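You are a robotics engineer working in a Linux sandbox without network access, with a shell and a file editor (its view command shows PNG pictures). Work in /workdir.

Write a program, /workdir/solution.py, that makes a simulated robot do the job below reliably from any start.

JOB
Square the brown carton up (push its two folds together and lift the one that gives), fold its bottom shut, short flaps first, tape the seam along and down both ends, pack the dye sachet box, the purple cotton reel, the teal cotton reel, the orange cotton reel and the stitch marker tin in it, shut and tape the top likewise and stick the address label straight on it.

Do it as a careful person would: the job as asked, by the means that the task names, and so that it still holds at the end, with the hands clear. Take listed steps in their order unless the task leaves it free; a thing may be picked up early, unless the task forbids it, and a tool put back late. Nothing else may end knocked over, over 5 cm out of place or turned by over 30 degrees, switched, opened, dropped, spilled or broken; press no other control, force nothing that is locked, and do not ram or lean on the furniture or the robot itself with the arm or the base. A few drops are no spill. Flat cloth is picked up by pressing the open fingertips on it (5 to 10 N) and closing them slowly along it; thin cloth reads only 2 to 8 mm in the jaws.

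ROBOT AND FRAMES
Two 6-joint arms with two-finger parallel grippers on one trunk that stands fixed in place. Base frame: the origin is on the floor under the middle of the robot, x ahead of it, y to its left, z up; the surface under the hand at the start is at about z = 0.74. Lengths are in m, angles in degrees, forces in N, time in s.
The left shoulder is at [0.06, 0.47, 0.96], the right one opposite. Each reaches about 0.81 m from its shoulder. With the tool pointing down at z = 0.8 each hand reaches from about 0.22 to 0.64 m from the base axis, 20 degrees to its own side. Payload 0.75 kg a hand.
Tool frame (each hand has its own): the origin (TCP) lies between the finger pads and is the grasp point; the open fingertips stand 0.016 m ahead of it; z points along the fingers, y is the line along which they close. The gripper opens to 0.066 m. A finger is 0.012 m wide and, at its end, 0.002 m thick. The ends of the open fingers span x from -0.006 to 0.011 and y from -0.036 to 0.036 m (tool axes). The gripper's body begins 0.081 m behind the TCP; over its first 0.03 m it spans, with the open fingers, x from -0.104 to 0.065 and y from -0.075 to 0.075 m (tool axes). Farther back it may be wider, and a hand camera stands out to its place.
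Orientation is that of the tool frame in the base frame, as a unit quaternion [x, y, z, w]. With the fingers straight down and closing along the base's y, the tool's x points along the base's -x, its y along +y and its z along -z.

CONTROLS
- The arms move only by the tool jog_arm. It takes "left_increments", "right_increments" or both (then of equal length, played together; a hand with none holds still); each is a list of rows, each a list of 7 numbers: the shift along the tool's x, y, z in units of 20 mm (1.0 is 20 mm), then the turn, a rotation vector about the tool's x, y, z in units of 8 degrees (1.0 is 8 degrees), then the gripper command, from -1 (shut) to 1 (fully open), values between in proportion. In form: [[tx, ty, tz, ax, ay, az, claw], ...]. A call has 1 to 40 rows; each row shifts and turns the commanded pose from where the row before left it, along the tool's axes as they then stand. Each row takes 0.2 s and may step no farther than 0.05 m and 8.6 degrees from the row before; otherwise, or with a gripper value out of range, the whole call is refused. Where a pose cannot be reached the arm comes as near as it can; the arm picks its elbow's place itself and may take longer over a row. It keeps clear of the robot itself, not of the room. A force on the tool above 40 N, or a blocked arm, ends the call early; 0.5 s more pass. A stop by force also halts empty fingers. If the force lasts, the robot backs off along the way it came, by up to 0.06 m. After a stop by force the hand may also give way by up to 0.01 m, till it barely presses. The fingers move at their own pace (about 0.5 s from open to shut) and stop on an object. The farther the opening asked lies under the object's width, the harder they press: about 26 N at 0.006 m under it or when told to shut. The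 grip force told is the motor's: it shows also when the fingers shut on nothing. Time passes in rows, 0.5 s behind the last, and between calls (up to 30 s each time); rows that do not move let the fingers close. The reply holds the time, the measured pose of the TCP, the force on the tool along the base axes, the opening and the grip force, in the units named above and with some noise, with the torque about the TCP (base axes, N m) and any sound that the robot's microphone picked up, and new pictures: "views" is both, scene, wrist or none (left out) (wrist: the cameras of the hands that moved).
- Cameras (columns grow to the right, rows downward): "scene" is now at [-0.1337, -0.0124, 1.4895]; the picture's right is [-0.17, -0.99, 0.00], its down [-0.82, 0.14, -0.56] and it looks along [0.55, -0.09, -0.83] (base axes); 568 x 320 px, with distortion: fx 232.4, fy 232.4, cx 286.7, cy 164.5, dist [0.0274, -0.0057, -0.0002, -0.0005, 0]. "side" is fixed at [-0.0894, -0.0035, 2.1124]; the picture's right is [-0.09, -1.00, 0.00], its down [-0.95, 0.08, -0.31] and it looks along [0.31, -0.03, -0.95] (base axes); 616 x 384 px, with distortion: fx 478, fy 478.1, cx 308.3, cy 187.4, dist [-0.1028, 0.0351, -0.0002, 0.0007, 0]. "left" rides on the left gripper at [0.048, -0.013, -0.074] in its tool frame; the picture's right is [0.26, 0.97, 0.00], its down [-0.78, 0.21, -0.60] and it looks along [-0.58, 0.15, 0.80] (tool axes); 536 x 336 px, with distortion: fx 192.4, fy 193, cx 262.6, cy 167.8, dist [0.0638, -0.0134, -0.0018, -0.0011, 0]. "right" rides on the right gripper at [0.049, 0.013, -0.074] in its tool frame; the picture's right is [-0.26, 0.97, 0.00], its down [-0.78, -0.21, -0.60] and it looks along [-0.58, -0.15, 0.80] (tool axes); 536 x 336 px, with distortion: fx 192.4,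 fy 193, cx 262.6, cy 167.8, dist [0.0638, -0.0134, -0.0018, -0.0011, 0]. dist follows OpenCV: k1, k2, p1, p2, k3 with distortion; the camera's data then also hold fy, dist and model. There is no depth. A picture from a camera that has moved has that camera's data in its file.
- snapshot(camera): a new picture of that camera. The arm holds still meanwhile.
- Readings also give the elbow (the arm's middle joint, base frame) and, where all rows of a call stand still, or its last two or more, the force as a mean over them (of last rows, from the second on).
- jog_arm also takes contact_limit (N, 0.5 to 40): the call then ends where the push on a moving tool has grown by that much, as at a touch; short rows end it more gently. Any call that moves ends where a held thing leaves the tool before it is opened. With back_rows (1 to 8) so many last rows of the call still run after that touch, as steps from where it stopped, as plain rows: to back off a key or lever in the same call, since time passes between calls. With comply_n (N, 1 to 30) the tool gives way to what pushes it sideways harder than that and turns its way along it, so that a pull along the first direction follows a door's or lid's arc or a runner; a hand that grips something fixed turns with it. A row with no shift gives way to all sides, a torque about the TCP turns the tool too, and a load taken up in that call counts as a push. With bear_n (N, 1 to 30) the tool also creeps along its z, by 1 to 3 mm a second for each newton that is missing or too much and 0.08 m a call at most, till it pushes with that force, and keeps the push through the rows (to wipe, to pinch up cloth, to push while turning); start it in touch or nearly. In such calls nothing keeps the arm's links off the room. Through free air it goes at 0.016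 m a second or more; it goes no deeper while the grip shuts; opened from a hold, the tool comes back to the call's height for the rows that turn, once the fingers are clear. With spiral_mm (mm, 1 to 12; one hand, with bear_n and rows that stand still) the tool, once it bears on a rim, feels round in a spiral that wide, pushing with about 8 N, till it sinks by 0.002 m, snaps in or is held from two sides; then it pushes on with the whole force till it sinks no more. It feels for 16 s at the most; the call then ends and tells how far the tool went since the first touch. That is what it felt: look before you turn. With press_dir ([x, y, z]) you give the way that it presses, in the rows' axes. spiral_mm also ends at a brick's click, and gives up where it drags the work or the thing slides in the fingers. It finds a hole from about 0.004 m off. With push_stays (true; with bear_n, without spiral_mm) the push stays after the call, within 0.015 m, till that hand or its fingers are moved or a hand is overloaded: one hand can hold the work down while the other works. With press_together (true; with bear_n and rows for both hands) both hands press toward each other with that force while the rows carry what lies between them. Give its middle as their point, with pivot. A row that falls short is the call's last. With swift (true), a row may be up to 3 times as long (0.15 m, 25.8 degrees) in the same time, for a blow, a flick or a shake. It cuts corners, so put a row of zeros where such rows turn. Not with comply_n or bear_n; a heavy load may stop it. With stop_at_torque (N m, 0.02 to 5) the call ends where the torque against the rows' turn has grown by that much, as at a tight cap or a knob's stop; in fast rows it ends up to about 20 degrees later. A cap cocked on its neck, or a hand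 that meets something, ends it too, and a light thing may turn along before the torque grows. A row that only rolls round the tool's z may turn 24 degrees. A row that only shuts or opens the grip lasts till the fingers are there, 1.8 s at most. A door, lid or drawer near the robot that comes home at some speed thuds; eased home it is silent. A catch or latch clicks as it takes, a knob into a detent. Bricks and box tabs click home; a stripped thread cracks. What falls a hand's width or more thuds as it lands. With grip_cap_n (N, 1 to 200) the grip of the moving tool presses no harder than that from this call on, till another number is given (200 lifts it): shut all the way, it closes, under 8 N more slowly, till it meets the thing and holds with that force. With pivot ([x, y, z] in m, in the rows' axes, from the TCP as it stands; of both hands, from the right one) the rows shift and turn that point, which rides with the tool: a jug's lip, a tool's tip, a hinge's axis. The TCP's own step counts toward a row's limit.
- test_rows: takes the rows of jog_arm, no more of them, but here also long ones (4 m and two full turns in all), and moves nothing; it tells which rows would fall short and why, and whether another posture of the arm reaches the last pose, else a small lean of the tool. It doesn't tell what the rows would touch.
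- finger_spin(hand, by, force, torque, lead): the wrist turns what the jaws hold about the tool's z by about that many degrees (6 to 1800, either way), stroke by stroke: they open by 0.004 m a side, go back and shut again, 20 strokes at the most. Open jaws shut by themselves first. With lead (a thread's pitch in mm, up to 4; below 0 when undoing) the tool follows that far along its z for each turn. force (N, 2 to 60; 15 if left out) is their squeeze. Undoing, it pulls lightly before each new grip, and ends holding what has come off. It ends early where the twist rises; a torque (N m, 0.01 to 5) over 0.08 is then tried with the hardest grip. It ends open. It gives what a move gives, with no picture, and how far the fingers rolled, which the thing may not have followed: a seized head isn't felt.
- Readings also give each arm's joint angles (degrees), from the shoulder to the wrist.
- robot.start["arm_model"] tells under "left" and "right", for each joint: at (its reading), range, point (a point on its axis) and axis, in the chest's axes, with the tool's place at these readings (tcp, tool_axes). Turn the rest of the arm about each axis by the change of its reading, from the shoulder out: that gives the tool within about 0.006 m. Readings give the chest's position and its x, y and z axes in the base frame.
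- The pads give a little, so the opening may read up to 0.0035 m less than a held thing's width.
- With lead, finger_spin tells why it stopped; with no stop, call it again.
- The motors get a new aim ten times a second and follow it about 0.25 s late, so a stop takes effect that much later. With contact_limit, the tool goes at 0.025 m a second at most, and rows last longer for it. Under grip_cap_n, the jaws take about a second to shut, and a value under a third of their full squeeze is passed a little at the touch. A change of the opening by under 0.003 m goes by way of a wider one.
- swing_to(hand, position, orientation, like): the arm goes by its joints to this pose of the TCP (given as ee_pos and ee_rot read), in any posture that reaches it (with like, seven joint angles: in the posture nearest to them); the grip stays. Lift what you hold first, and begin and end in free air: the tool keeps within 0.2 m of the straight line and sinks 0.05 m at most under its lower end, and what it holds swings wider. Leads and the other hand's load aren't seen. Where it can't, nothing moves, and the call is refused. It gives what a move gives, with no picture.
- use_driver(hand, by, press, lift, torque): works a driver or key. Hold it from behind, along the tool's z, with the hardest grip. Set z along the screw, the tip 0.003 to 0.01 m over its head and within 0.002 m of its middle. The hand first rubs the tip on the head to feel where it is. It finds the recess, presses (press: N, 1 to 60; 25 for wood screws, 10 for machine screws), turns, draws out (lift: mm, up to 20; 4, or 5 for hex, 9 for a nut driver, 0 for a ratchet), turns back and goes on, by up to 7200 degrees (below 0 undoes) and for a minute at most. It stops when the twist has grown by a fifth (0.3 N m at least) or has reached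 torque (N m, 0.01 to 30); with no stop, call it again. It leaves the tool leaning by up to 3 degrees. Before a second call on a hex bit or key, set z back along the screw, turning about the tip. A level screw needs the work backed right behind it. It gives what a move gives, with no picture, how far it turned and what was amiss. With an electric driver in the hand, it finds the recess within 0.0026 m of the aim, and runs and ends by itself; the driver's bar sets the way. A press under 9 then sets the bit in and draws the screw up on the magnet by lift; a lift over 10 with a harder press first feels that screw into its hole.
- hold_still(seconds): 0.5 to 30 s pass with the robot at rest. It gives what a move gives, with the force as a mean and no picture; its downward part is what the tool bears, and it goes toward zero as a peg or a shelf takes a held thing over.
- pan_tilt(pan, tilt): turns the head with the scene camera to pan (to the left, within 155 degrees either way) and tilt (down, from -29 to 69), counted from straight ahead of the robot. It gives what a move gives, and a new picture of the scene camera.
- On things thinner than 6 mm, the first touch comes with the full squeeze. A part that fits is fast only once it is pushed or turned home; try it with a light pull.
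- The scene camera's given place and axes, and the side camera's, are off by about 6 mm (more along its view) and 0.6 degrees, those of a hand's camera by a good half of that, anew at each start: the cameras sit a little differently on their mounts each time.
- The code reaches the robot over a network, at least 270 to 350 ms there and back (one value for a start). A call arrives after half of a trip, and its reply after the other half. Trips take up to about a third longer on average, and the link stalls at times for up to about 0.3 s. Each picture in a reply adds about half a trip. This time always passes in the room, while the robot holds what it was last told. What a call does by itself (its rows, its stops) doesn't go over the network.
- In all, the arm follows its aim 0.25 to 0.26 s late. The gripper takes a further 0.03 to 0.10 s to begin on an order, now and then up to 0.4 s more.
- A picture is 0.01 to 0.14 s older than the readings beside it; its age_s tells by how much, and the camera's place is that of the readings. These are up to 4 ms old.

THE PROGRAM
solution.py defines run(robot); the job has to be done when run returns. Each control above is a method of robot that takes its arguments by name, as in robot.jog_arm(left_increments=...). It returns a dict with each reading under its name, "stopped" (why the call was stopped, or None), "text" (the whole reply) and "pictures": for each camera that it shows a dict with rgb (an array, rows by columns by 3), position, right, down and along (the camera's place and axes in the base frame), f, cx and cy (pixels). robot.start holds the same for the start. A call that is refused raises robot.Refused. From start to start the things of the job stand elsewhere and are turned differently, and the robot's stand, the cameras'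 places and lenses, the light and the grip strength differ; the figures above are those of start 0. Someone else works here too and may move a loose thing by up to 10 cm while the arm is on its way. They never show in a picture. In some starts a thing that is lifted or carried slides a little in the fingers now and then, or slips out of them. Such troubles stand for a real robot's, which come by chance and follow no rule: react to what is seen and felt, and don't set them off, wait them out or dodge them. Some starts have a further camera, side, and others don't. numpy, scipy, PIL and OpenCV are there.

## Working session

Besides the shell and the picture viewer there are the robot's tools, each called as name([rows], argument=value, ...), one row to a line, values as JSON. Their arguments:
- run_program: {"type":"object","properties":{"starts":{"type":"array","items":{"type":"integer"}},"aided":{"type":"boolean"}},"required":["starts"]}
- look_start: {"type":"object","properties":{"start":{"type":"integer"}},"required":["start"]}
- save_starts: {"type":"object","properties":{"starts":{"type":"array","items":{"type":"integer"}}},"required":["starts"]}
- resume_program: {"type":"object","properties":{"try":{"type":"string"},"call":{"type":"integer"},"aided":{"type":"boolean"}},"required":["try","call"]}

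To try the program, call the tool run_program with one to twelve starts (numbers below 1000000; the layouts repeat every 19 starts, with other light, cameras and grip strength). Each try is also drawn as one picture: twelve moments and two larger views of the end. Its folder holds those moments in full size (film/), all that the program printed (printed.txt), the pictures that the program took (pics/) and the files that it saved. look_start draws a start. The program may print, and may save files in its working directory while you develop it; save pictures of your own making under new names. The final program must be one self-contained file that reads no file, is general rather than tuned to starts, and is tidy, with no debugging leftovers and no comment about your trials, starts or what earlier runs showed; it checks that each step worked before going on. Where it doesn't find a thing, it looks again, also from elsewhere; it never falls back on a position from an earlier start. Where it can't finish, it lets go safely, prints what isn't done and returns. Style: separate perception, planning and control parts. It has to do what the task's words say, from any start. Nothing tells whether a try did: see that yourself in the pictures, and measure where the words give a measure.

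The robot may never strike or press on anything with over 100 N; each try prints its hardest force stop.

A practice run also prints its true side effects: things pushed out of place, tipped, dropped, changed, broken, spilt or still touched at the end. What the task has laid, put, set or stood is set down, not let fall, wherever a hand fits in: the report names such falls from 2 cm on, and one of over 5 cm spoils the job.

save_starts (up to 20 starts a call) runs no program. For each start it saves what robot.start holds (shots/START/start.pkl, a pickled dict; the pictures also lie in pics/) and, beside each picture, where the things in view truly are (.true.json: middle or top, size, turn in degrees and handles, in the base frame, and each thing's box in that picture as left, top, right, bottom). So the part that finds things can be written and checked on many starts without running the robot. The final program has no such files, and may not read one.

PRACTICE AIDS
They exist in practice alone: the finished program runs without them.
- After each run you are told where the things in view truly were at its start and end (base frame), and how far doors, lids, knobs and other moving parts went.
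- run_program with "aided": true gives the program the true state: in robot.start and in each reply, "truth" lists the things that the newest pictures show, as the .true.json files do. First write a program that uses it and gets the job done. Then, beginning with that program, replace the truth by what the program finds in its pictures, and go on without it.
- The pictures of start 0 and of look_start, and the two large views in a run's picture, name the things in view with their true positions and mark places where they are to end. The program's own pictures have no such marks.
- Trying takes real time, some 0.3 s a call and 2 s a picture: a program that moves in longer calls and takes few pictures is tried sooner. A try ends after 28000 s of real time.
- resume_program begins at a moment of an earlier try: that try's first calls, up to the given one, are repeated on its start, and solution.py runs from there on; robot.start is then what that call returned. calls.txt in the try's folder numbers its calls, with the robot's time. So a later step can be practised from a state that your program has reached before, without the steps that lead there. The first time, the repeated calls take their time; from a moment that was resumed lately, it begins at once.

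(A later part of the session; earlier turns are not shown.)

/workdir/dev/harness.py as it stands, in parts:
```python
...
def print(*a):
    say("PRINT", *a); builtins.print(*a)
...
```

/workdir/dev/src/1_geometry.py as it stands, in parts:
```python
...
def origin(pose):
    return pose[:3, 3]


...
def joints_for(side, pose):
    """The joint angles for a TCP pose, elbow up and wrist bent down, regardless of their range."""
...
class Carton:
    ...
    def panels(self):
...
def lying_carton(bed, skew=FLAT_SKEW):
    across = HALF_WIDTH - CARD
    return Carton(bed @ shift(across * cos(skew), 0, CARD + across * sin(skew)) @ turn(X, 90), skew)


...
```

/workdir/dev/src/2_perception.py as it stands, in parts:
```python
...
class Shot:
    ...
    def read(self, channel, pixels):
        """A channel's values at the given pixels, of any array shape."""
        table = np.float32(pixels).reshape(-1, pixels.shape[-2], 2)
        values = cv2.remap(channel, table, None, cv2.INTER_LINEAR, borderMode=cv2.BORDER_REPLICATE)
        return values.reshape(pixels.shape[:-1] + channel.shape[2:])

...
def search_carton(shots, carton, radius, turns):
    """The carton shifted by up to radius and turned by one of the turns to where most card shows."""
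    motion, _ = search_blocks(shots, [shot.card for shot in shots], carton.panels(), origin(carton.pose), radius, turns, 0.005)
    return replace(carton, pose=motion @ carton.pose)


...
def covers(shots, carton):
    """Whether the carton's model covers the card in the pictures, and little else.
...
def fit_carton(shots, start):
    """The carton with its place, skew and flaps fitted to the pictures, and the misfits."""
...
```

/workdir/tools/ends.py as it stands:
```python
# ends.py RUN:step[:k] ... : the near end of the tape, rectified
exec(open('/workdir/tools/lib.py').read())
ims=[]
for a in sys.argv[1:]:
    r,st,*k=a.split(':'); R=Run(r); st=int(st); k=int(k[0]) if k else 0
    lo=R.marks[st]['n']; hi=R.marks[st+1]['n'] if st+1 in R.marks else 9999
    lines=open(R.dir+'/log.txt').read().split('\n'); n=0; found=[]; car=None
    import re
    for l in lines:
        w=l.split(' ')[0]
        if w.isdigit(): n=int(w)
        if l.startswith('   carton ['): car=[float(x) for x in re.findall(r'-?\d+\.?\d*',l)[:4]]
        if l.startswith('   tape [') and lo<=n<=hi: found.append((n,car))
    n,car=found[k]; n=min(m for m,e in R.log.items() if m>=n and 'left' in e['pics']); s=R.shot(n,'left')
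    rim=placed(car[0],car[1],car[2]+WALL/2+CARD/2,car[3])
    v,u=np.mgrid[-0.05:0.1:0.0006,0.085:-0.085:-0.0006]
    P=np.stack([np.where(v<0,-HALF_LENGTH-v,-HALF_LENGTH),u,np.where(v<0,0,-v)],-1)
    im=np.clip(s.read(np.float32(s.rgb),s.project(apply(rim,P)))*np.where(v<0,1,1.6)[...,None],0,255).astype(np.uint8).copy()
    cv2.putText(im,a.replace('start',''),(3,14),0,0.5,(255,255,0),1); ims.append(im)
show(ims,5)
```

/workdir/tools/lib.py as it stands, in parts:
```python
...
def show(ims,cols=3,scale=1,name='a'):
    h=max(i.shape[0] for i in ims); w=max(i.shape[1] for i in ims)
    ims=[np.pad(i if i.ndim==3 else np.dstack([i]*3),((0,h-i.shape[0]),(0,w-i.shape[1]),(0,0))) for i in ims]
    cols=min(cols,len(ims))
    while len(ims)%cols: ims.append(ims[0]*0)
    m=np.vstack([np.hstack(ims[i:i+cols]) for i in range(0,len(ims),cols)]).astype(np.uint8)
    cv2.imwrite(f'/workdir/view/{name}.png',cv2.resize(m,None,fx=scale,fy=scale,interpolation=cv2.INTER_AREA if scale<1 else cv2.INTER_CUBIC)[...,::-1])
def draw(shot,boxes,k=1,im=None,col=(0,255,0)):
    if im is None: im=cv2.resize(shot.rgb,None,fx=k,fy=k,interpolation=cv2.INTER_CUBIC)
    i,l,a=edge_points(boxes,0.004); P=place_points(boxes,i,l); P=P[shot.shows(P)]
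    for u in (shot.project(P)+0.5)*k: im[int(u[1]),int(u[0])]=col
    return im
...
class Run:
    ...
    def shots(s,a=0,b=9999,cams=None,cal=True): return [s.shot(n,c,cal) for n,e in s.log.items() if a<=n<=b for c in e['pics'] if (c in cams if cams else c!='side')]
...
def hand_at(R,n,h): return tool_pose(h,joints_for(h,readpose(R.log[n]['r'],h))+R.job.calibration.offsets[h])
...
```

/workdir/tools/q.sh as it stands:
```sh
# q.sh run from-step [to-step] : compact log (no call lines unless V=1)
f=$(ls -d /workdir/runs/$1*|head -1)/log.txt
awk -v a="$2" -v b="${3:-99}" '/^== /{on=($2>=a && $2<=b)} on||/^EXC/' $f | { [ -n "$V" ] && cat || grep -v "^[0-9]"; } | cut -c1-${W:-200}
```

```bash
cd /workdir && V=1 W=220 tools/q.sh 116_start266 15 16 | grep -v "lane\|confirm in\|TEXT heard\|before \|None 0\|TRUE\|snap" | head -70; ls runs/116_start266 | head
```

```text
== 15 take the label (call 463)
   askew 0 [ 0.36 -0.1 ] True
    address label ([0.504, 0.148], -2) 0.8
PRINT Trying again: the address label is not where it was.
   @ take_label:2749 sight:2333
469 t1053 look_at:2361 jog_ | l [0.302 0.58  1.062] e[2 0 2] r0.4 | r [ 0.302 -0.584  1.063] e[ 2 -4  3] r0.6
   carton [ 0.3574 -0.1053  0.792 ] -34.3 91.9 [90. 90. 90. 90.]
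   askew 0 [ 0.36 -0.11] True
    address label ([0.506, 0.148], -2) 0.78
478 t1077 approach:2220 jog_ | l [0.407 0.148 0.881] e[-1 -2  0] r0.7 o0.0204
479 t1079 approach:2221 jog_ | l [0.417 0.149 0.822] e[-1 -1  1] r0.3 o0.0204
480 t1089 take_label:2752 jog_ | l [0.435 0.161 0.83 ] e[ 18  11 -99] r7.7 o0.0200
    TEXT stopped in row 19 (left hand): the force on the tool passed its limit at 40 N (the readings are from after the stop); the commanded pose is now the measured one
481 t1090 take_label:2752 swin | l [0.434 0.161 0.826] e[-1  0 -4] r0.8 o0.0063
482 t1091 take_label:2752 swin | r [ 0.302 -0.584  1.063] e[0 0 0] r0.2
PRINT Trying again: stopped in row 19 (left hand): the force on the tool passed its limit at 40 N (the readings are from after the stop).
   @ take_label:2752 move:2050 _play:2133
483 t1094 let_go:2233 jog_ | l [0.429 0.162 0.82 ] e[ -6   1 -10] r1.6 o0.0496
484 t1096 let_go:2237 jog_ | l [0.422 0.161 0.918] e[1 0 2] r0.5 o0.0496
487 t1106 look_at:2361 jog_ | l [0.301 0.581 1.062] e[1 1 2] r0.4 | r [ 0.3  -0.58  1.06] e[0 0 0] r0.2
   carton [ 0.3575 -0.1054  0.792 ] -34.3 92.5 [90. 90. 90. 90.]
   askew 0 [ 0.36 -0.11] True
    address label ([0.495, 0.157], -9) 0.77
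PRINT Trying again: the address label is not where it was.
   @ take_label:2749 sight:2333
497 t1127 look_at:2361 jog_ | l [0.299 0.58  1.06 ] e[-1  0  0] r0.4 | r [ 0.3   -0.58   1.062] e[0 0 2] r0.4
   carton [ 0.3576 -0.1053  0.792 ] -34.3 92.4 [90. 90. 90. 90.]
   askew 0 [ 0.36 -0.11] True
    address label ([0.495, 0.157], -9) 0.81
506 t1151 approach:2220 jog_ | l [0.398 0.171 0.882] e[ 0 -1  2] r0.4 o0.0204
507 t1153 approach:2221 jog_ | l [0.408 0.17  0.82 ] e[0 0 0] r0.2 o0.0204
508 t1163 take_label:2752 jog_ | l [0.423 0.183 0.844] e[ 15  13 -85] r8.4 o0.0033
    TEXT stopped in row 23 (left hand): the force on the tool passed its limit at 40 N (the readings are from after the stop); the commanded pose is now the measured one
509 t1164 take_label:2752 swin | l [0.423 0.183 0.844] e[0 0 0] r0.2 o0.0033
510 t1165 take_label:2752 swin | r [ 0.3   -0.58   1.064] e[0 0 0] r0.0
PRINT Trying again: stopped in row 23 (left hand): the force on the tool passed its limit at 40 N (the readings are from after the stop).
   @ take_label:2752 move:2050 _play:2133
511 t1167 let_go:2233 jog_ | l [0.419 0.182 0.841] e[-4 -1 -3] r0.9 o0.0518
512 t1169 let_go:2237 jog_ | l [0.41  0.185 0.93 ] e[0 0 1] r0.5 o0.0503
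515 t1180 look_at:2361 jog_ | l [0.301 0.58  1.061] e[1 0 1] r0.2 | r [ 0.301 -0.581  1.06 ] e[ 1 -1  0] r0.2
   carton [ 0.3578 -0.1053  0.792 ] -34.3 92.7 [90. 90. 90. 90.]
   askew 0 [ 0.36 -0.11] True
    address label ([0.474, 0.171], -20) 0.76
PRINT Trying again: the address label is not where it was.
   @ take_label:2749 sight:2333
525 t1200 look_at:2361 jog_ | l [0.3   0.579 1.06 ] e[ 0 -1  0] r0.3 | r [ 0.3   -0.581  1.063] e[ 0 -1  3] r0.4
   carton [ 0.3576 -0.1053  0.792 ] -34.3 92.7 [90. 90. 90. 90.]
   askew 0 [ 0.36 -0.11] True
    address label ([0.474, 0.171], -20) 0.8
534 t1224 approach:2220 jog_ | l [0.38  0.202 0.881] e[-1 -1  0] r0.5 o0.0204
535 t1226 approach:2221 jog_ | l [0.39  0.2   0.819] e[-1  0 -1] r0.4 o0.0204
536 t1236 take_label:2752 jog_ | l [0.398 0.207 0.857] e[  8   7 -72] r8.4 o0.0033
    TEXT stopped in row 25 (left hand): the force on the tool passed its limit at 40 N (the readings are from after the stop); the commanded pose is now the measured one
537 t1237 take_label:2752 swin | l [0.398 0.207 0.857] e[0 0 0] r0.3 o0.0033
538 t1238 take_label:2752 swin | r [ 0.301 -0.581  1.063] e[0 0 0] r0.1
EXC Failure stopped in row 25 (left hand): the force on the tool passed its limit at 40 N (the readings are from after the stop) @ take_label:2752 move:2050 _play:2133 _recover:2145
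calls.txt
film
film.png
log.pkl
log.txt
pics
printed.txt
solution.py
```

```bash
cd /workdir && python3 tools/ends.py 116_start259:14; cat tools/lib.py; cat dev/harness.py
```

```text
# shared by the offline tools: the program's parts, and access to recorded runs
import sys,glob,os,pickle,json,time
for _f in sorted(glob.glob('/workdir/dev/src/[1-5]_*.py')): exec(compile(open(_f).read(),_f,'exec'))
say=print
np.set_printoptions(precision=4,suppress=True,linewidth=200)
def truth_of(s):
    T={}
    for f in glob.glob(f'/workdir/shots/{s}/pics/*.true.json'):
        for t in json.load(open(f))['things']: T[t['name']]=t
    return T
def readpose(r,h):
    p=shift(*r[h+'_ee_pos']); p[:3,:3]=Rotation.from_quat(r[h+'_ee_rot']).as_matrix(); return p
def show(ims,cols=3,scale=1,name='a'):
    h=max(i.shape[0] for i in ims); w=max(i.shape[1] for i in ims)
    ims=[np.pad(i if i.ndim==3 else np.dstack([i]*3),((0,h-i.shape[0]),(0,w-i.shape[1]),(0,0))) for i in ims]
    cols=min(cols,len(ims))
    while len(ims)%cols: ims.append(ims[0]*0)
    m=np.vstack([np.hstack(ims[i:i+cols]) for i in range(0,len(ims),cols)]).astype(np.uint8)
    cv2.imwrite(f'/workdir/view/{name}.png',cv2.resize(m,None,fx=scale,fy=scale,interpolation=cv2.INTER_AREA if scale<1 else cv2.INTER_CUBIC)[...,::-1])
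def draw(shot,boxes,k=1,im=None,col=(0,255,0)):
    if im is None: im=cv2.resize(shot.rgb,None,fx=k,fy=k,interpolation=cv2.INTER_CUBIC)
    i,l,a=edge_points(boxes,0.004); P=place_points(boxes,i,l); P=P[shot.shows(P)]
    for u in (shot.project(P)+0.5)*k: im[int(u[1]),int(u[0])]=col
    return im
def _unpack(o):
    if isinstance(o, dict) and "__c" in o:
        x = object.__new__(globals()[o["__c"]]); x.__dict__.update(_unpack(o["d"])); return x
    if isinstance(o, dict): return {k: _unpack(v) for k, v in o.items()}
    if isinstance(o, (list, tuple, set)): return type(o)(_unpack(v) for v in o)
    return o
class Run:
    def __init__(s,name='-'):
        s.dir=sorted(glob.glob('/workdir/runs/*'))[-1] if name=='-' else name if '/' in name else sorted(glob.glob(f'/workdir/runs/{name}*'))[0]
        d=pickle.load(open(s.dir+'/log.pkl','rb')); s.log={e['n']:e for e in d['log']}; s.marks=d['marks']; s.job=_unpack(d['job']); s.name=s.dir.split('/')[-1]
        last=next((e['r'] for e in s.log.values() if 'left_ee_pos' in e['r']),{})
        for e in s.log.values(): last=e['r']=dict({k:v for k,v in last.items() if k!='truth'},**e['r'])
    def at(s,k): return _unpack(s.marks[k]['job'])
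    def shot(s,n,c=None,cal=True):
        e=s.log[n]; c=c or next(iter(e['pics'])); p=dict(e['pics'][c]); p['rgb']=cv2.imdecode(np.frombuffer(p['rgb'],np.uint8),1)
        x=Shot(c,p,joints_for(c,readpose(e['r'],c)) if c in SIDES else None); x.n=n
        return s.job.calibration.correct(x) if cal and c!='side' else x
    def shots(s,a=0,b=9999,cams=None,cal=True): return [s.shot(n,c,cal) for n,e in s.log.items() if a<=n<=b for c in e['pics'] if (c in cams if cams else c!='side')]
    def truth(s,a=0,b=9999): return {t['name']:t for n,e in s.log.items() if a<=n<=b for t in e['r'].get('truth',[])}
def true_gun(T,G0):
    g=T.get("red tape gun")
    if not g: return None
    d=np.array(g["handles"][0])-g["centre"]
    def res(x):
        G=spin(x)@G0
        return np.r_[(G[:3,:3]@[-0.0934,-0.017,0]-d)*1000,np.degrees(np.arccos(np.clip(G[2,2],-1,1)))-g["tilt"],wrap(heading(G)-g["yaw"])*np.hypot(G[0,0],G[1,0])*0.5]
    G=spin(least_squares(res,np.zeros(3)+0.1).x)@G0; G[:3,3]=g["centre"]; return G
def hand_at(R,n,h): return tool_pose(h,joints_for(h,readpose(R.log[n]['r'],h))+R.job.calibration.offsets[h])
def recalibrate(R):
    """Calibration from the run's survey pictures with the present code."""
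    n=R.marks[1]['n'] if 1 in R.marks else 43; S=R.shots(0,min(n,43),cal=False); C=Calibration(); C.balance(S[:1])
    flat=search_carton([C.correct(S[0])],lying_carton(placed(0.35,-0.1,TABLE,-90)),0.25,range(-40,41,4))
    S=R.shots(0,min(n,43),cal=False); C.balance(S); carton,m=C.solve(S,flat); R.job.calibration=C; return carton,S,m
def grown(box, margin): return replace(box, half=box.half + margin)


# ---- development harness (not part of the final program) ----
import pickle, base64, traceback, sys, time as _time, builtins
np.set_printoptions(precision=4, suppress=True, linewidth=220)
_LOG = open("log.txt", "w")
def say(*a):
    _LOG.write(" ".join(str(x) for x in a) + "\n"); _LOG.flush()
def _pack(o):
    if isinstance(o, (_Rec,)): return None
    if isinstance(o, dict): return {k: _pack(v) for k, v in o.items() if k != "pictures"}
    if isinstance(o, (list, tuple, set)): return type(o)(_pack(v) for v in o)
    if type(o).__name__ in globals() and hasattr(o, "__dict__"): return {"__c": type(o).__name__, "d": _pack(vars(o))}
    return o
def _unpack(o):
    if isinstance(o, dict) and "__c" in o:
        x = object.__new__(globals()[o["__c"]]); x.__dict__.update(_unpack(o["d"])); return x
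    if isinstance(o, dict): return {k: _unpack(v) for k, v in o.items()}
    if isinstance(o, (list, tuple, set)): return type(o)(_unpack(v) for v in o)
    return o
def _carton(T):
    o = [n[13:].replace(" flap", "").replace("bottom", "B").replace("top", "T").replace(" wall", "W").replace("front", "f").replace("back", "b").replace("left", "l").replace("right", "r").replace(" ", "") + "=%.0f" % t["now"] for n, t in T.items() if n.startswith("brown carton ") and "now" in t and abs(t["now"]) > 1.5]
    c, i = T.get("brown carton"), T.get("brown carton inside")
    return (f"in {i['top']} yaw {i['yaw']} " if i else "") + (f"tilt {c['tilt']} " if c else "") + " ".join(sorted(o))
class _Rec:
    def __init__(s, robot, n):
        s.robot, s.start, s.Refused, s.n, s.log, s.job, s.last = robot, robot.start, robot.Refused, n, [], None, robot.start
    def __getattr__(s, name):
        def call(**kw):
            if WATCH and name == "jog_arm": kw.setdefault("views", WATCH)
            s.n += 1
            try: r = getattr(s.robot, name)(**kw)
            except s.Refused as e: say(s.n, "REFUSED", name, e); raise
            s.last = r
            f = sys._getframe(1); where = []
            while f and len(where) < 2:
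                if not f.f_code.co_qualname.startswith(("Arms", "run", "_", "<")) and "<" not in f.f_code.co_name: where.append(f"{f.f_code.co_name}:{f.f_lineno}")
                f = f.f_back
            pics = {c: dict(p, rgb=cv2.imencode(".png", p["rgb"])[1].tobytes()) for c, p in (r.get("pictures") or {}).items()}
            job = s.job
            s.log.append(dict(n=s.n, name=name, where=where, r={k: v for k, v in r.items() if k != "pictures"}, pics=pics,
                              cal=job and _pack(job.calibration), goal=job and {h: _pack(job.arms.goal(h)) for h in SIDES}))
            if ("survey" in str(where) or where[0].startswith("travel") or name == "snapshot" and not WATCH) and not r.get("stopped") and "out of reach" not in r["text"]: return r
            line = f"{s.n} t{r.get('time_s',0):.0f} {where[0] if where else ''} {name[:4]}"
            if name == "snapshot": line += " " + kw["camera"]
            for h in SIDES:
                if job and (h + "_increments" in kw or kw.get("hand") == h):
                    job.arms.reading = r; p, g = job.arms.pose(h), job.arms.goal(h).pose
                    line += f" | {h[0]} {np.round(origin(p), 3)} e{np.round((origin(p) - origin(g)) * 1000).astype(int)} r{apart(p, g)[1]:.1f}"
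                    if job.arms.goal(h).push.any(): line += f" F{np.round(r[h + '_wrist_force']).astype(int)} T{length(r[h + '_wrist_torque']):.2f}"
                    if job.arms.goal(h).opening < 0.065: line += f" o{r[h + '_opening']:.4f}"
            say(line)
            for l in r["text"].split("\n"):
                if not l.startswith(("time_s", "left_", "right_", "chest", "head", "left joints", "right joints", "stops so")) and l.strip() and l not in ("stopped: None", "taken"): say("    TEXT", l[:200])
            T = {t["name"]: t for t in r.get("truth", [])}
            if pics and T and "survey" not in str(where) and _carton(T) not in ("", getattr(s, "_said", None)): s._said = _carton(T); say("      TRUE", s._said)
            return r
        call.__name__ = name
        return call
def print(*a):
    say("PRINT", *a); builtins.print(*a)
def run(robot):
    state = _unpack(pickle.loads(base64.b64decode(STATE))) if STATE else None
    rec = _Rec(robot, state["n"] if state else 0); marks = rec.marks = {}
    if state:
        job = state["job"]; job.arms.robot = rec; job.arms.reading = robot.start
        for k, v in vars(Job(rec)).items(): job.__dict__.setdefault(k, v)
    else: job = Job(rec)
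    rec.job = job
    try:
        for k, (name, step) in enumerate(job.steps() + [("end", lambda: None)]):
            if state and k < {n: i for i, (n, _) in enumerate(job.steps())}.get(state["name"], 1 if state["k"] < 3 else 99): continue
            marks[k] = dict(k=k, n=rec.n, name=name, job=_pack(job))
            if k >= STOP: break
            say(f"== {k} {name} (call {rec.n})"); job.persist(step, TRIES)
        if "extra" in globals():
            extra(job); marks[99] = dict(k=99, n=rec.n, name="extra", job=_pack(job))
    except Exception as e:
        say("EXC", type(e).__name__, str(e)[:130], "@", " ".join(f"{x.name}:{x.lineno}" for x in traceback.extract_tb(e.__traceback__)[2:]))
    finally:
        pickle.dump(dict(log=rec.log, marks=marks, job=_pack(job)), open("log.pkl", "wb"))
def gun_state(job):
    if not job.arms.robot.start.get("truth"): return say("   >>", job.arms.sounds)
    job.look("right"); g = {t["name"]: t for t in job.arms.robot.last.get("truth", [])}.get("red tape gun")
    if not g: return say("   >>", job.arms.sounds)
    d = np.array(g["handles"][0]) - g["centre"]; G0 = job.arms.pose("right") @ inverse(job.gun_grip)
    def res(x):
        G = spin(x) @ G0
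        return np.r_[(G[:3, :3] @ [-0.0934, -0.017, 0] - d) * 1000, np.degrees(np.arccos(np.clip(G[2, 2], -1, 1))) - g["tilt"], wrap(heading(G) - g["yaw"]) * np.hypot(G[0, 0], G[1, 0]) * 0.5]
    G = spin(least_squares(res, np.zeros(3) + 0.1).x) @ G0; G[:3, 3] = np.array(g["centre"])
    i = {t["name"]: t for t in job.arms.robot.last.get("truth", [])}.get("brown carton inside")
    L = inverse(job.carton.rim) @ G; B = inverse(job.carton.rim) @ G0
    say("   >> roller", np.round(apply(L, GUN_ROLLER) * 1000).astype(int), "believed", np.round(apply(B, GUN_ROLLER) * 1000).astype(int), "lean %.0f" % np.degrees(np.arctan2(L[0, 0], -L[2, 0])), job.arms.sounds)
```

View /workdir/view/a.png

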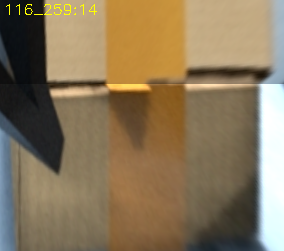

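```bash
cd /workdir && grep -n "address label" runs/116_start266/log.txt | head; cat > /tmp/a.py <<'E'
exec(open('/workdir/tools/lib.py').read())
R=Run('116_start266')
for n,e in R.log.items():
    for t in e['r'].get('truth',[]):
        if 'label' in t['name'] and (n<8 or 460<n<500) and e['pics']: print(n,list(e['pics']),{k:v for k,v in t.items() if k not in('box',)})
ims=[s.rgb for s in R.shots(463,500,cams=['left'])]
print([s.n for s in R.shots(463,500,cams=['left'])])
show(ims,3,1,'b')
E
python3 /tmp/a.py | cut -c1-260 | head -30
```

```text
4:    address label ([0.478, 0.159], -2) 0.88
113:    address label None 0.32
411:    address label ([0.504, 0.148], -2) 0.8
412:PRINT Trying again: the address label is not where it was.
418:    address label ([0.506, 0.148], -2) 0.78
433:    address label ([0.495, 0.157], -9) 0.77
434:PRINT Trying again: the address label is not where it was.
440:    address label ([0.495, 0.157], -9) 0.81
455:    address label ([0.474, 0.171], -20) 0.76
456:PRINT Trying again: the address label is not where it was.
4 ['scene'] {'name': 'address label', 'centre': [0.478, 0.156, 0.815], 'size': [0.076, 0.114, 0.0], 'yaw': -92.0, 'tilt': 0, 'foot_top_z': [0.814, 0.816]}
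5 ['scene'] {'name': 'address label', 'centre': [0.478, 0.156, 0.815], 'size': [0.076, 0.114, 0.0], 'yaw': -92.0, 'tilt': 0, 'foot_top_z': [0.814, 0.816]}
7 ['left'] {'name': 'address label', 'centre': [0.478, 0.156, 0.815], 'size': [0.076, 0.114, 0.0], 'yaw': -92.0, 'tilt': 0, 'foot_top_z': [0.814, 0.816]}
7 ['left'] {'name': 'label feeder', 'centre': [0.504, 0.155, 0.777], 'size': [0.12, 0.118, 0.075], 'yaw': -92.0, 'tilt': 0, 'foot_top_z': [0.74, 0.815]}
461 ['left'] {'name': 'address label', 'centre': [0.506, 0.147, 0.816], 'size': [0.076, 0.114, 0.0], 'yaw': -91.0, 'tilt': 0, 'foot_top_z': [0.815, 0.816]}
462 ['right'] {'name': 'address label', 'centre': [0.506, 0.147, 0.816], 'size': [0.076, 0.114, 0.0], 'yaw': -91.0, 'tilt': 0, 'foot_top_z': [0.815, 0.816]}
463 ['scene'] {'name': 'address label', 'centre': [0.506, 0.147, 0.816], 'size': [0.076, 0.114, 0.0], 'yaw': -91.0, 'tilt': 0, 'foot_top_z': [0.815, 0.816]}
466 ['left'] {'name': 'address label', 'centre': [0.506, 0.147, 0.816], 'size': [0.076, 0.114, 0.0], 'yaw': -91.0, 'tilt': 0, 'foot_top_z': [0.815, 0.816]}
466 ['left'] {'name': 'label feeder', 'centre': [0.504, 0.155, 0.777], 'size': [0.12, 0.118, 0.075], 'yaw': -92.0, 'tilt': 0, 'foot_top_z': [0.74, 0.815]}
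471 ['left'] {'name': 'address label', 'centre': [0.506, 0.147, 0.816], 'size': [0.076, 0.114, 0.0], 'yaw': -91.0, 'tilt': 0, 'foot_top_z': [0.815, 0.816]}
472 ['right'] {'name': 'address label', 'centre': [0.506, 0.147, 0.816], 'size': [0.076, 0.114, 0.0], 'yaw': -91.0, 'tilt': 0, 'foot_top_z': [0.815, 0.816]}
473 ['scene'] {'name': 'address label', 'centre': [0.506, 0.147, 0.816], 'size': [0.076, 0.114, 0.0], 'yaw': -91.0, 'tilt': 0, 'foot_top_z': [0.815, 0.816]}
476 ['left'] {'name': 'address label', 'centre': [0.506, 0.147, 0.816], 'size': [0.076, 0.114, 0.0], 'yaw': -91.0, 'tilt': 0, 'foot_top_z': [0.815, 0.816]}
476 ['left'] {'name': 'label feeder', 'centre': [0.504, 0.155, 0.777], 'size': [0.12, 0.118, 0.075], 'yaw': -92.0, 'tilt': 0, 'foot_top_z': [0.74, 0.815]}
489 ['left'] {'name': 'address label', 'centre': [0.495, 0.155, 0.815], 'size': [0.076, 0.114, 0.0], 'yaw': -99.0, 'tilt': 0, 'foot_top_z': [0.815, 0.816]}
490 ['right'] {'name': 'address label', 'centre': [0.495, 0.155, 0.815], 'size': [0.076, 0.114, 0.0], 'yaw': -99.0, 'tilt': 0, 'foot_top_z': [0.815, 0.816]}
491 ['scene'] {'name': 'address label', 'centre': [0.495, 0.155, 0.815], 'size': [0.076, 0.114, 0.0], 'yaw': -99.0, 'tilt': 0, 'foot_top_z': [0.815, 0.816]}
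494 ['left'] {'name': 'address label', 'centre': [0.495, 0.155, 0.815], 'size': [0.076, 0.114, 0.0], 'yaw': -99.0, 'tilt': 0, 'foot_top_z': [0.815, 0.816]}
494 ['left'] {'name': 'label feeder', 'centre': [0.495, 0.164, 0.777], 'size': [0.12, 0.118, 0.075], 'yaw': -100.0, 'tilt': 0, 'foot_top_z': [0.74, 0.815]}
499 ['left'] {'name': 'address label', 'centre': [0.495, 0.155, 0.815], 'size': [0.076, 0.114, 0.0], 'yaw': -99.0, 'tilt': 0, 'foot_top_z': [0.815, 0.816]}
[466, 471, 476, 489, 494, 499]
```

```bash
cd /workdir && cat > /tmp/a.py <<'E'
exec(open('/workdir/tools/lib.py').read())
R=Run('116_start266')
last=None
for n,e in R.log.items():
    for t in e['r'].get('truth',[]):
        if t['name']=='address label':
            v=(t['centre'],t['yaw'])
            if v!=last: print(n,e['where'],v, 'prev seen',globals().get('pn'))
            last=v; pn=n
print({k:m['n'] for k,m in R.marks.items()})
E
python3 /tmp/a.py | head; sed -n 1,22p runs/116_start266/log.txt | cut -c1-200; grep -n "lane" runs/116_start259/log.txt | tail -24 | cut -c1-120
```

```text
1 ['survey:2253', 'persist:2200'] ([0.478, 0.156, 0.815], -92.0) prev seen None
295 ['travel:2215', 'set_down:2385'] ([0.506, 0.147, 0.816], -91.0) prev seen 294
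480 ['take_label:2752', 'persist:2200'] ([0.5, 0.154, 0.819], -98.0) prev seen 479
481 ['take_label:2752', 'persist:2200'] ([0.502, 0.154, 0.82], -98.0) prev seen 480
482 ['take_label:2752', 'persist:2200'] ([0.502, 0.154, 0.819], -98.0) prev seen 481
483 ['let_go:2233', 'persist:2196'] ([0.496, 0.155, 0.815], -98.0) prev seen 482
484 ['let_go:2237', 'persist:2196'] ([0.495, 0.155, 0.815], -99.0) prev seen 483
508 ['take_label:2752', 'persist:2200'] ([0.492, 0.162, 0.827], -110.0) prev seen 507
509 ['take_label:2752', 'persist:2200'] ([0.492, 0.162, 0.826], -110.0) prev seen 508
511 ['let_go:2233', 'persist:2196'] ([0.476, 0.167, 0.817], -109.0) prev seen 510
== 0 look round (call 0)
      confirm in 1.000 around 0.02 2140 1.00
    leaflet ([0.558, -0.239], -2) 0.51
    address label ([0.478, 0.159], -2) 0.88
    tape gun ([0.499, -0.587], 10) 0.92
    purple cotton reel ([0.328, 0.115], 0) 0.92
    teal cotton reel ([0.289, 0.2], 0) 0.87
    orange cotton reel ([0.388, 0.035], 0) 0.61
    dye sachet box ([0.373, 0.279], -32) 0.56
    stitch marker tin ([0.531, 0.049], 0) 0.8
   stations (array([ 0.4229, -0.1383]), -93) (array([ 0.395, -0.16 ]), -90) (array([ 0.3 , -0.01]), -90) (array([ 0.345, -0.095]), -39) (array([ 0.355, -0.105]), -33)
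== 1 square the carton and stand it on its top (call 43)
   pick purple cotton reel 0 0 4 left
46 t101 pick:2409 jog_ | l [0.329 0.113 0.891] e[ 1 -2  1] r0.3
    purple cotton reel ([0.33, 0.116], 0) 0.96
48 t103 pick:2417 jog_ | l [0.331 0.116 0.825] e[1 0 0] r0.5
    purple cotton reel ([0.329, 0.116], 0) 0.91
50 t105 pick:2420 jog_ | l [0.331 0.116 0.825] e[1 0 0] r0.5
51 t107 pick:2421 jog_ | l [0.331 0.115 0.781] e[ 1 -1  1] r0.6
52 t109 take:2374 jog_ | l [0.331 0.115 0.78 ] e[ 1 -1  0] r0.3 o0.0474
53 t111 take:2380 jog_ | l [0.331 0.115 0.842] e[ 1 -1  2] r0.4 o0.0474
55 t115 set_down:2386 jog_ | l [0.391 0.18  0.793] e[1 0 1] r0.2 o0.0474
621:      lane left [-1. -0. -0.] [0.18 0.23 0.3 ] [0.13 0.03]
622:      lane scene [-1. -0. -0.] [0.13 0.15 0.25] [0.15 0.15]
623:      lane left [0. 0. 1.] [0.37 0.38 0.39] [0.17 0.16]
624:      lane right [0. 0. 1.] [-0.    0.15  0.37] [-0.    0.17]
625:      lane scene [0. 0. 1.] [0.38 0.39 0.4 ] [0.2 0.2]
626:      lane right [1. 0. 0.] [0.26 0.28 0.33] [0.18 0.2 ]
677:      lane left [-1. -0. -0.] [0.18 0.22 0.29] [0.13 0.11]
678:      lane scene [-1. -0. -0.] [0.14 0.16 0.25] [0.15 0.15]
679:      lane left [0. 0. 1.] [0.36 0.38 0.39] [0.17 0.16]
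680:      lane right [0. 0. 1.] [0.32 0.36 0.39] [0.17 0.17]
681:      lane scene [0. 0. 1.] [0.38 0.39 0.4 ] [0.2 0.2]
682:      lane right [1. 0. 0.] [0.27 0.3  0.34] [0.19 0.2 ]
691:      lane left [-1. -0. -0.] [0.18 0.22 0.3 ] [0.13 0.09]
692:      lane scene [-1. -0. -0.] [0.13 0.15 0.25] [0.15 0.15]
693:      lane left [0. 0. 1.] [0.37 0.38 0.39] [0.17 0.16]
694:      lane right [0. 0. 1.] [-0.    0.12  0.36] [-0.01  0.17]
695:      lane scene [0. 0. 1.] [0.38 0.4  0.4 ] [0.2 0.2]
696:      lane right [1. 0. 0.] [0.25 0.29 0.33] [0.18 0.21]
747:      lane left [-1. -0. -0.] [0.18 0.22 0.29] [0.13 0.1 ]
748:      lane scene [-1. -0. -0.] [0.14 0.15 0.24] [0.14 0.15]
749:      lane left [0. 0. 1.] [0.35 0.38 0.38] [0.16 0.16]
750:      lane right [0. 0. 1.] [0.32 0.36 0.39] [0.17 0.17]
751:      lane scene [0. 0. 1.] [0.38 0.39 0.4 ] [0.2 0.2]
752:      lane right [1. 0. 0.] [0.28 0.3  0.34] [0.19 0.21]
```

```bash
cd /workdir && grep -n "^2[89][0-9] \|^30[0-2] " runs/116_start266/log.txt | head -1; awk '/^== 8/,/^== 12/' runs/116_start266/log.txt | grep -v "lane\|confirm\|TEXT heard" | cut -c1-170 | head -60; cat > /tmp/a.py <<'E'
exec(open('/workdir/tools/lib.py').read())
R=Run('116_start266')
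for n in range(288,299):
    e=R.log[n]; print(n,e['name'],e['where'],np.round(origin(hand_at(R,n,'left')),3), np.round(joints_for('left',hand_at(R,n,'left'))), e['r']['text'].split('\n')[-1][:80] if 'heard' in e['r']['text'] else '')
print({k:m['n'] for k,m in R.marks.items()})
E
python3 /tmp/a.py
```

```text
236:280 t645 set_down:2388 jog_ | l [0.275 0.02  0.775] e[-2 -2  2] r0.4 o0.0381
== 8 pack the purple cotton reel (call 284)
   pick purple cotton reel -20 0 1.9 left
287 t659 pick:2409 jog_ | l [0.352 0.202 0.882] e[ 0 -1  0] r0.5
    purple cotton reel ([0.389, 0.182], 0) 0.87
289 t662 pick:2417 jog_ | l [0.371 0.192 0.821] e[ 0 -1  0] r0.3
    purple cotton reel ([0.389, 0.182], 0) 0.75
291 t663 pick:2420 jog_ | l [0.371 0.192 0.821] e[ 0 -1  0] r0.1
292 t666 pick:2421 jog_ | l [0.384 0.184 0.779] e[-1 -1  0] r0.3
293 t668 take:2374 jog_ | l [0.386 0.184 0.778] e[ 1 -1 -1] r0.4 o0.0470
294 t670 take:2380 jog_ | l [0.385 0.185 0.839] e[1 0 0] r0.5 o0.0470
296 t680 set_down:2386 jog_ | l [ 0.265 -0.034  0.796] e[-1 -2  0] r0.2 o0.0470
297 t681 set_down:2388 jog_ | l [ 0.265 -0.034  0.787] e[-1 -2  3] r0.5 o0.0470
298 t683 set_down:2391 jog_ | l [ 0.265 -0.035  0.784] e[-2 -2  0] r0.5 o0.0570
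299 t685 pack:2485 jog_ | l [ 0.264 -0.035  0.846] e[-2 -3  2] r0.4 o0.0570
300 t688 pack:2486 jog_ | l [0.265 0.012 0.972] e[-1 -1  4] r0.5
    [('purple', [28, -45, 27], 8)]
== 9 pack the teal cotton reel (call 301)
   pick teal cotton reel -10 0 3.7 left
304 t695 pick:2409 jog_ | l [0.27  0.209 0.888] e[ 0 -1  0] r0.5
    teal cotton reel ([0.289, 0.201], 0) 0.91
306 t698 pick:2417 jog_ | l [0.28  0.204 0.823] e[ 0 -2 -1] r0.5
    teal cotton reel ([0.353, 0.231], 0) 0.6
PRINT Trying again: the teal cotton reel is not where it was.
   @ pack:2481 pick:2419 sight:2333
308 t700 let_go:2233 jog_ | l [0.279 0.205 0.823] e[ 0 -1 -1] r0.5
309 t702 let_go:2237 jog_ | l [0.279 0.206 0.918] e[ 1 -2 -1] r0.2
312 t708 look_at:2361 jog_ | l [0.302 0.579 1.061] e[ 2 -1  1] r0.1 | r [ 0.302 -0.582  1.064] e[ 2 -2  4] r0.7
   carton [ 0.3042 -0.0061  0.792 ] -89.4 93.9 [-35.   1. -33.   0.]
    orange cotton reel None 0.17
    stitch marker tin None 0.04
   pick teal cotton reel -10 0 4 left
319 t722 pick:2409 jog_ | l [0.337 0.246 0.887] e[-1 -1 -1] r0.3
    teal cotton reel ([0.369, 0.238], 0) 0.88
PRINT Trying again: the teal cotton reel is not where it was.
   @ pack:2481 pick:2411 sight:2333
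323 t728 look_at:2361 jog_ | l [0.3   0.579 1.061] e[ 0 -1  1] r0.5 | r [ 0.301 -0.583  1.059] e[ 1 -3 -1] r0.1
   carton [ 0.3046 -0.006   0.792 ] -89.4 93.9 [-36.   1. -33.   0.]
    orange cotton reel None 0.18
    stitch marker tin None 0.05
   pick teal cotton reel -10 0 4 left
330 t742 pick:2409 jog_ | l [0.349 0.248 0.888] e[-1  0  0] r0.4
    teal cotton reel ([0.369, 0.238], 0) 0.88
332 t744 pick:2417 jog_ | l [0.358 0.242 0.824] e[-1 -1  0] r0.5
    teal cotton reel ([0.368, 0.238], 0) 0.83
334 t746 pick:2420 jog_ | l [0.358 0.242 0.824] e[-1 -1  0] r0.5
335 t748 pick:2421 jog_ | l [0.366 0.238 0.779] e[-1 -1  0] r0.5
336 t750 take:2374 jog_ | l [0.367 0.238 0.779] e[ 0 -1 -1] r0.4 o0.0474
337 t752 take:2380 jog_ | l [0.366 0.238 0.84 ] e[ 0 -1  0] r0.4 o0.0474
339 t760 set_down:2386 jog_ | l [ 0.313 -0.027  0.797] e[-1 -1  0] r0.4 o0.0474
340 t761 set_down:2388 jog_ | l [ 0.313 -0.027  0.786] e[-1 -1  1] r0.4 o0.0474
341 t764 set_down:2391 jog_ | l [ 0.313 -0.027  0.786] e[-1 -1  1] r0.7 o0.0573
342 t766 pack:2485 jog_ | l [ 0.312 -0.029  0.847] e[-3 -2  2] r0.7 o0.0573
343 t769 pack:2486 jog_ | l [0.312 0.014 0.971] e[-1 -2  2] r0.5
    [('teal c', [22, 13, 27], 6)]
== 10 pack the orange cotton reel (call 344)
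   pick orange cotton reel -20 0 4 left
347 t774 pick:2409 jog_ | l [0.457 0.323 0.882] e[0 0 0] r0.2
    orange cotton reel ([0.478, 0.287], 0) 0.85
349 t777 pick:2417 jog_ | l [0.467 0.305 0.822] e[0 0 1] r0.4
    orange cotton reel ([0.478, 0.287], 0) 0.82
288 snapshot ['look:2247', 'pick:2410'] [0.352 0.202 0.882] [ 45.   6. 121. -10.  34.  23.] 
289 jog_arm ['pick:2417', 'pack:2481'] [0.371 0.192 0.821] [ 44.  17. 120. -12.  24.  24.] 
290 snapshot ['look:2247', 'pick:2419'] [0.371 0.192 0.821] [ 44.  17. 120. -12.  24.  24.] 
291 jog_arm ['pick:2420', 'pack:2481'] [0.371 0.192 0.821] [ 44.  17. 120. -12.  24.  24.] 
292 jog_arm ['pick:2421', 'pack:2481'] [0.384 0.184 0.779] [ 44.  25. 117. -14.  19.  26.] 
293 jog_arm ['take:2374', 'pick:2423'] [0.386 0.184 0.778] [ 44.  26. 117. -16.  19.  27.] 
294 jog_arm ['take:2380', 'pick:2423'] [0.385 0.185 0.839] [ 44.  17. 116. -11.  28.  22.] 
295 jog_arm ['travel:2215', 'set_down:2385'] [0.264 0.01  0.968] [  59.   38.   52.   17.  100. -119.] 
296 jog_arm ['set_down:2386', 'pack:2483'] [ 0.265 -0.034  0.796] [  62.   58.   48.   18.   84. -122.] 
297 jog_arm ['set_down:2388', 'pack:2483'] [ 0.265 -0.034  0.787] [  62.   59.   49.   18.   83. -123.] 
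298 jog_arm ['set_down:2391', 'pack:2483'] [ 0.265 -0.035  0.784] [  62.   59.   49.   18.   82. -123.] 
{0: 0, 1: 43, 2: 158, 3: 171, 4: 182, 5: 236, 6: 253, 7: 267, 8: 284, 9: 301, 10: 344, 11: 361, 12: 384, 13: 397, 14: 409, 15: 463}
```

```bash
cd /workdir && grep -n "confirm\|carton \[\|PRINT\|look_at\|before" runs/116_start274/log.txt | cut -c1-120 | head -40
```

```text
2:      confirm in 0.970 around 0.02 1501 0.99
56:93 t181 look_at:2361 jog_ | l [0.474 0.396 0.882] e[0 0 2] r0.5 | r [ 0.303 -0.582  1.064] e[ 3 -2  4] r1.0
57:      confirm in 0.994 around 0.03 279 0.97
58:   carton [ 0.3441 -0.1026  0.7457] -82.2 2.0 [0. 0. 0. 0.]
62:      before in 0.996 around 0.00
70:109 t212 look_at:2361 jog_ | l [0.299 0.579 1.059] e[-1 -1 -1] r0.3 | r [ 0.374 -0.223  0.841] e[2 1 3] r0.7
71:      confirm in 0.992 around 0.00 280 0.93
72:   carton [ 0.3383 -0.1047  0.7455] -91.3 1.9 [0. 0. 0. 0.]
79:      before in 0.984 around 0.00
89:129 t259 look_at:2361 jog_ | l [0.343 0.132 0.813] e[ 0  1 -3] r0.5 | r [ 0.337 -0.189  0.962] e[1 0 1] r0.8
90:      confirm in 0.853 around 0.09 168 1.00
91:      confirm in 0.855 around 0.09 165 1.00
92:      confirm in 0.752 around 0.31 57 0.56
93:      confirm in 0.701 around 0.45 40 0.62
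94:      confirm in 0.777 around 0.52 41 1.00
95:      confirm in 0.853 around 0.09 168 1.00
96:      confirm in 0.855 around 0.09 163 0.99
97:      confirm in 0.818 around 0.46 43 0.80
98:      confirm in 0.844 around 0.44 24 0.62
99:      confirm in 0.838 around 0.45 33 0.77
100:134 t268 look_at:2361 jog_ | l [0.294 0.099 0.978] e[0 0 5] r0.8 | r [ 0.297 -0.184  0.972] e[0 0 2] r0.8
101:      confirm in 0.920 around 0.03 156 1.00
102:      confirm in 0.922 around 0.03 156 0.99
103:      confirm in 0.853 around 0.17 65 0.57
104:      confirm in 0.706 around 0.34 39 0.53
105:      confirm in 0.726 around 0.49 44 1.00
106:      confirm in 0.920 around 0.03 156 1.00
107:      confirm in 0.919 around 0.03 159 1.00
108:      confirm in 0.819 around 0.29 55 0.72
109:      confirm in 0.790 around 0.38 42 0.71
110:      confirm in 0.835 around 0.44 18 0.62
111:PRINT Trying again: the carton is not to be seen as it should be.
113:141 t282 look_at:2361 jog_ | l [0.302 0.581 1.058] e[ 2  1 -2] r0.2 | r [ 0.302 -0.58   1.058] e[ 2  0 -2] r0.3
114:      confirm in 0.929 around 0.12 158 0.98
115:      confirm in 0.929 around 0.11 149 0.96
116:      confirm in 0.870 around 0.26 74 0.73
117:      confirm in 0.783 around 0.46 43 0.84
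118:      confirm in 0.789 around 0.57 44 1.00
119:      confirm in 0.929 around 0.12 158 0.98
120:      confirm in 0.928 around 0.11 150 0.96
```

```bash
cd /workdir && cat > /tmp/a.py <<'E'
exec(open('/workdir/tools/lib.py').read())
R=Run('116_start274')
S=R.shots(129,134)
print([(s.n,s.name) for s in S])
c=R.job.carton
cart,m=fit_carton(S,search_carton(S,lying_carton(R.job.stations.bed,82),0.03,range(-8,9,4)))
ims=[]
for s in S:
    ims.append(draw(s,cart.panels()))
for s in S:
    ims.append(np.uint8((s.card+1)*127))
show(ims,3,1,'b')
for s in S:
    covers([s],cart); print(s.name,covers.last, s.gains)
E
python3 /tmp/a.py
```

```text
[(131, 'left'), (132, 'right'), (133, 'scene')]
left in 0.573 around 0.13 [0.5471 0.5726 0.6221]
right in 0.996 around 0.13 [0.8817 0.8949 0.8588]
scene in 0.998 around 0.01 [0.9208 0.9267 0.9138]
```

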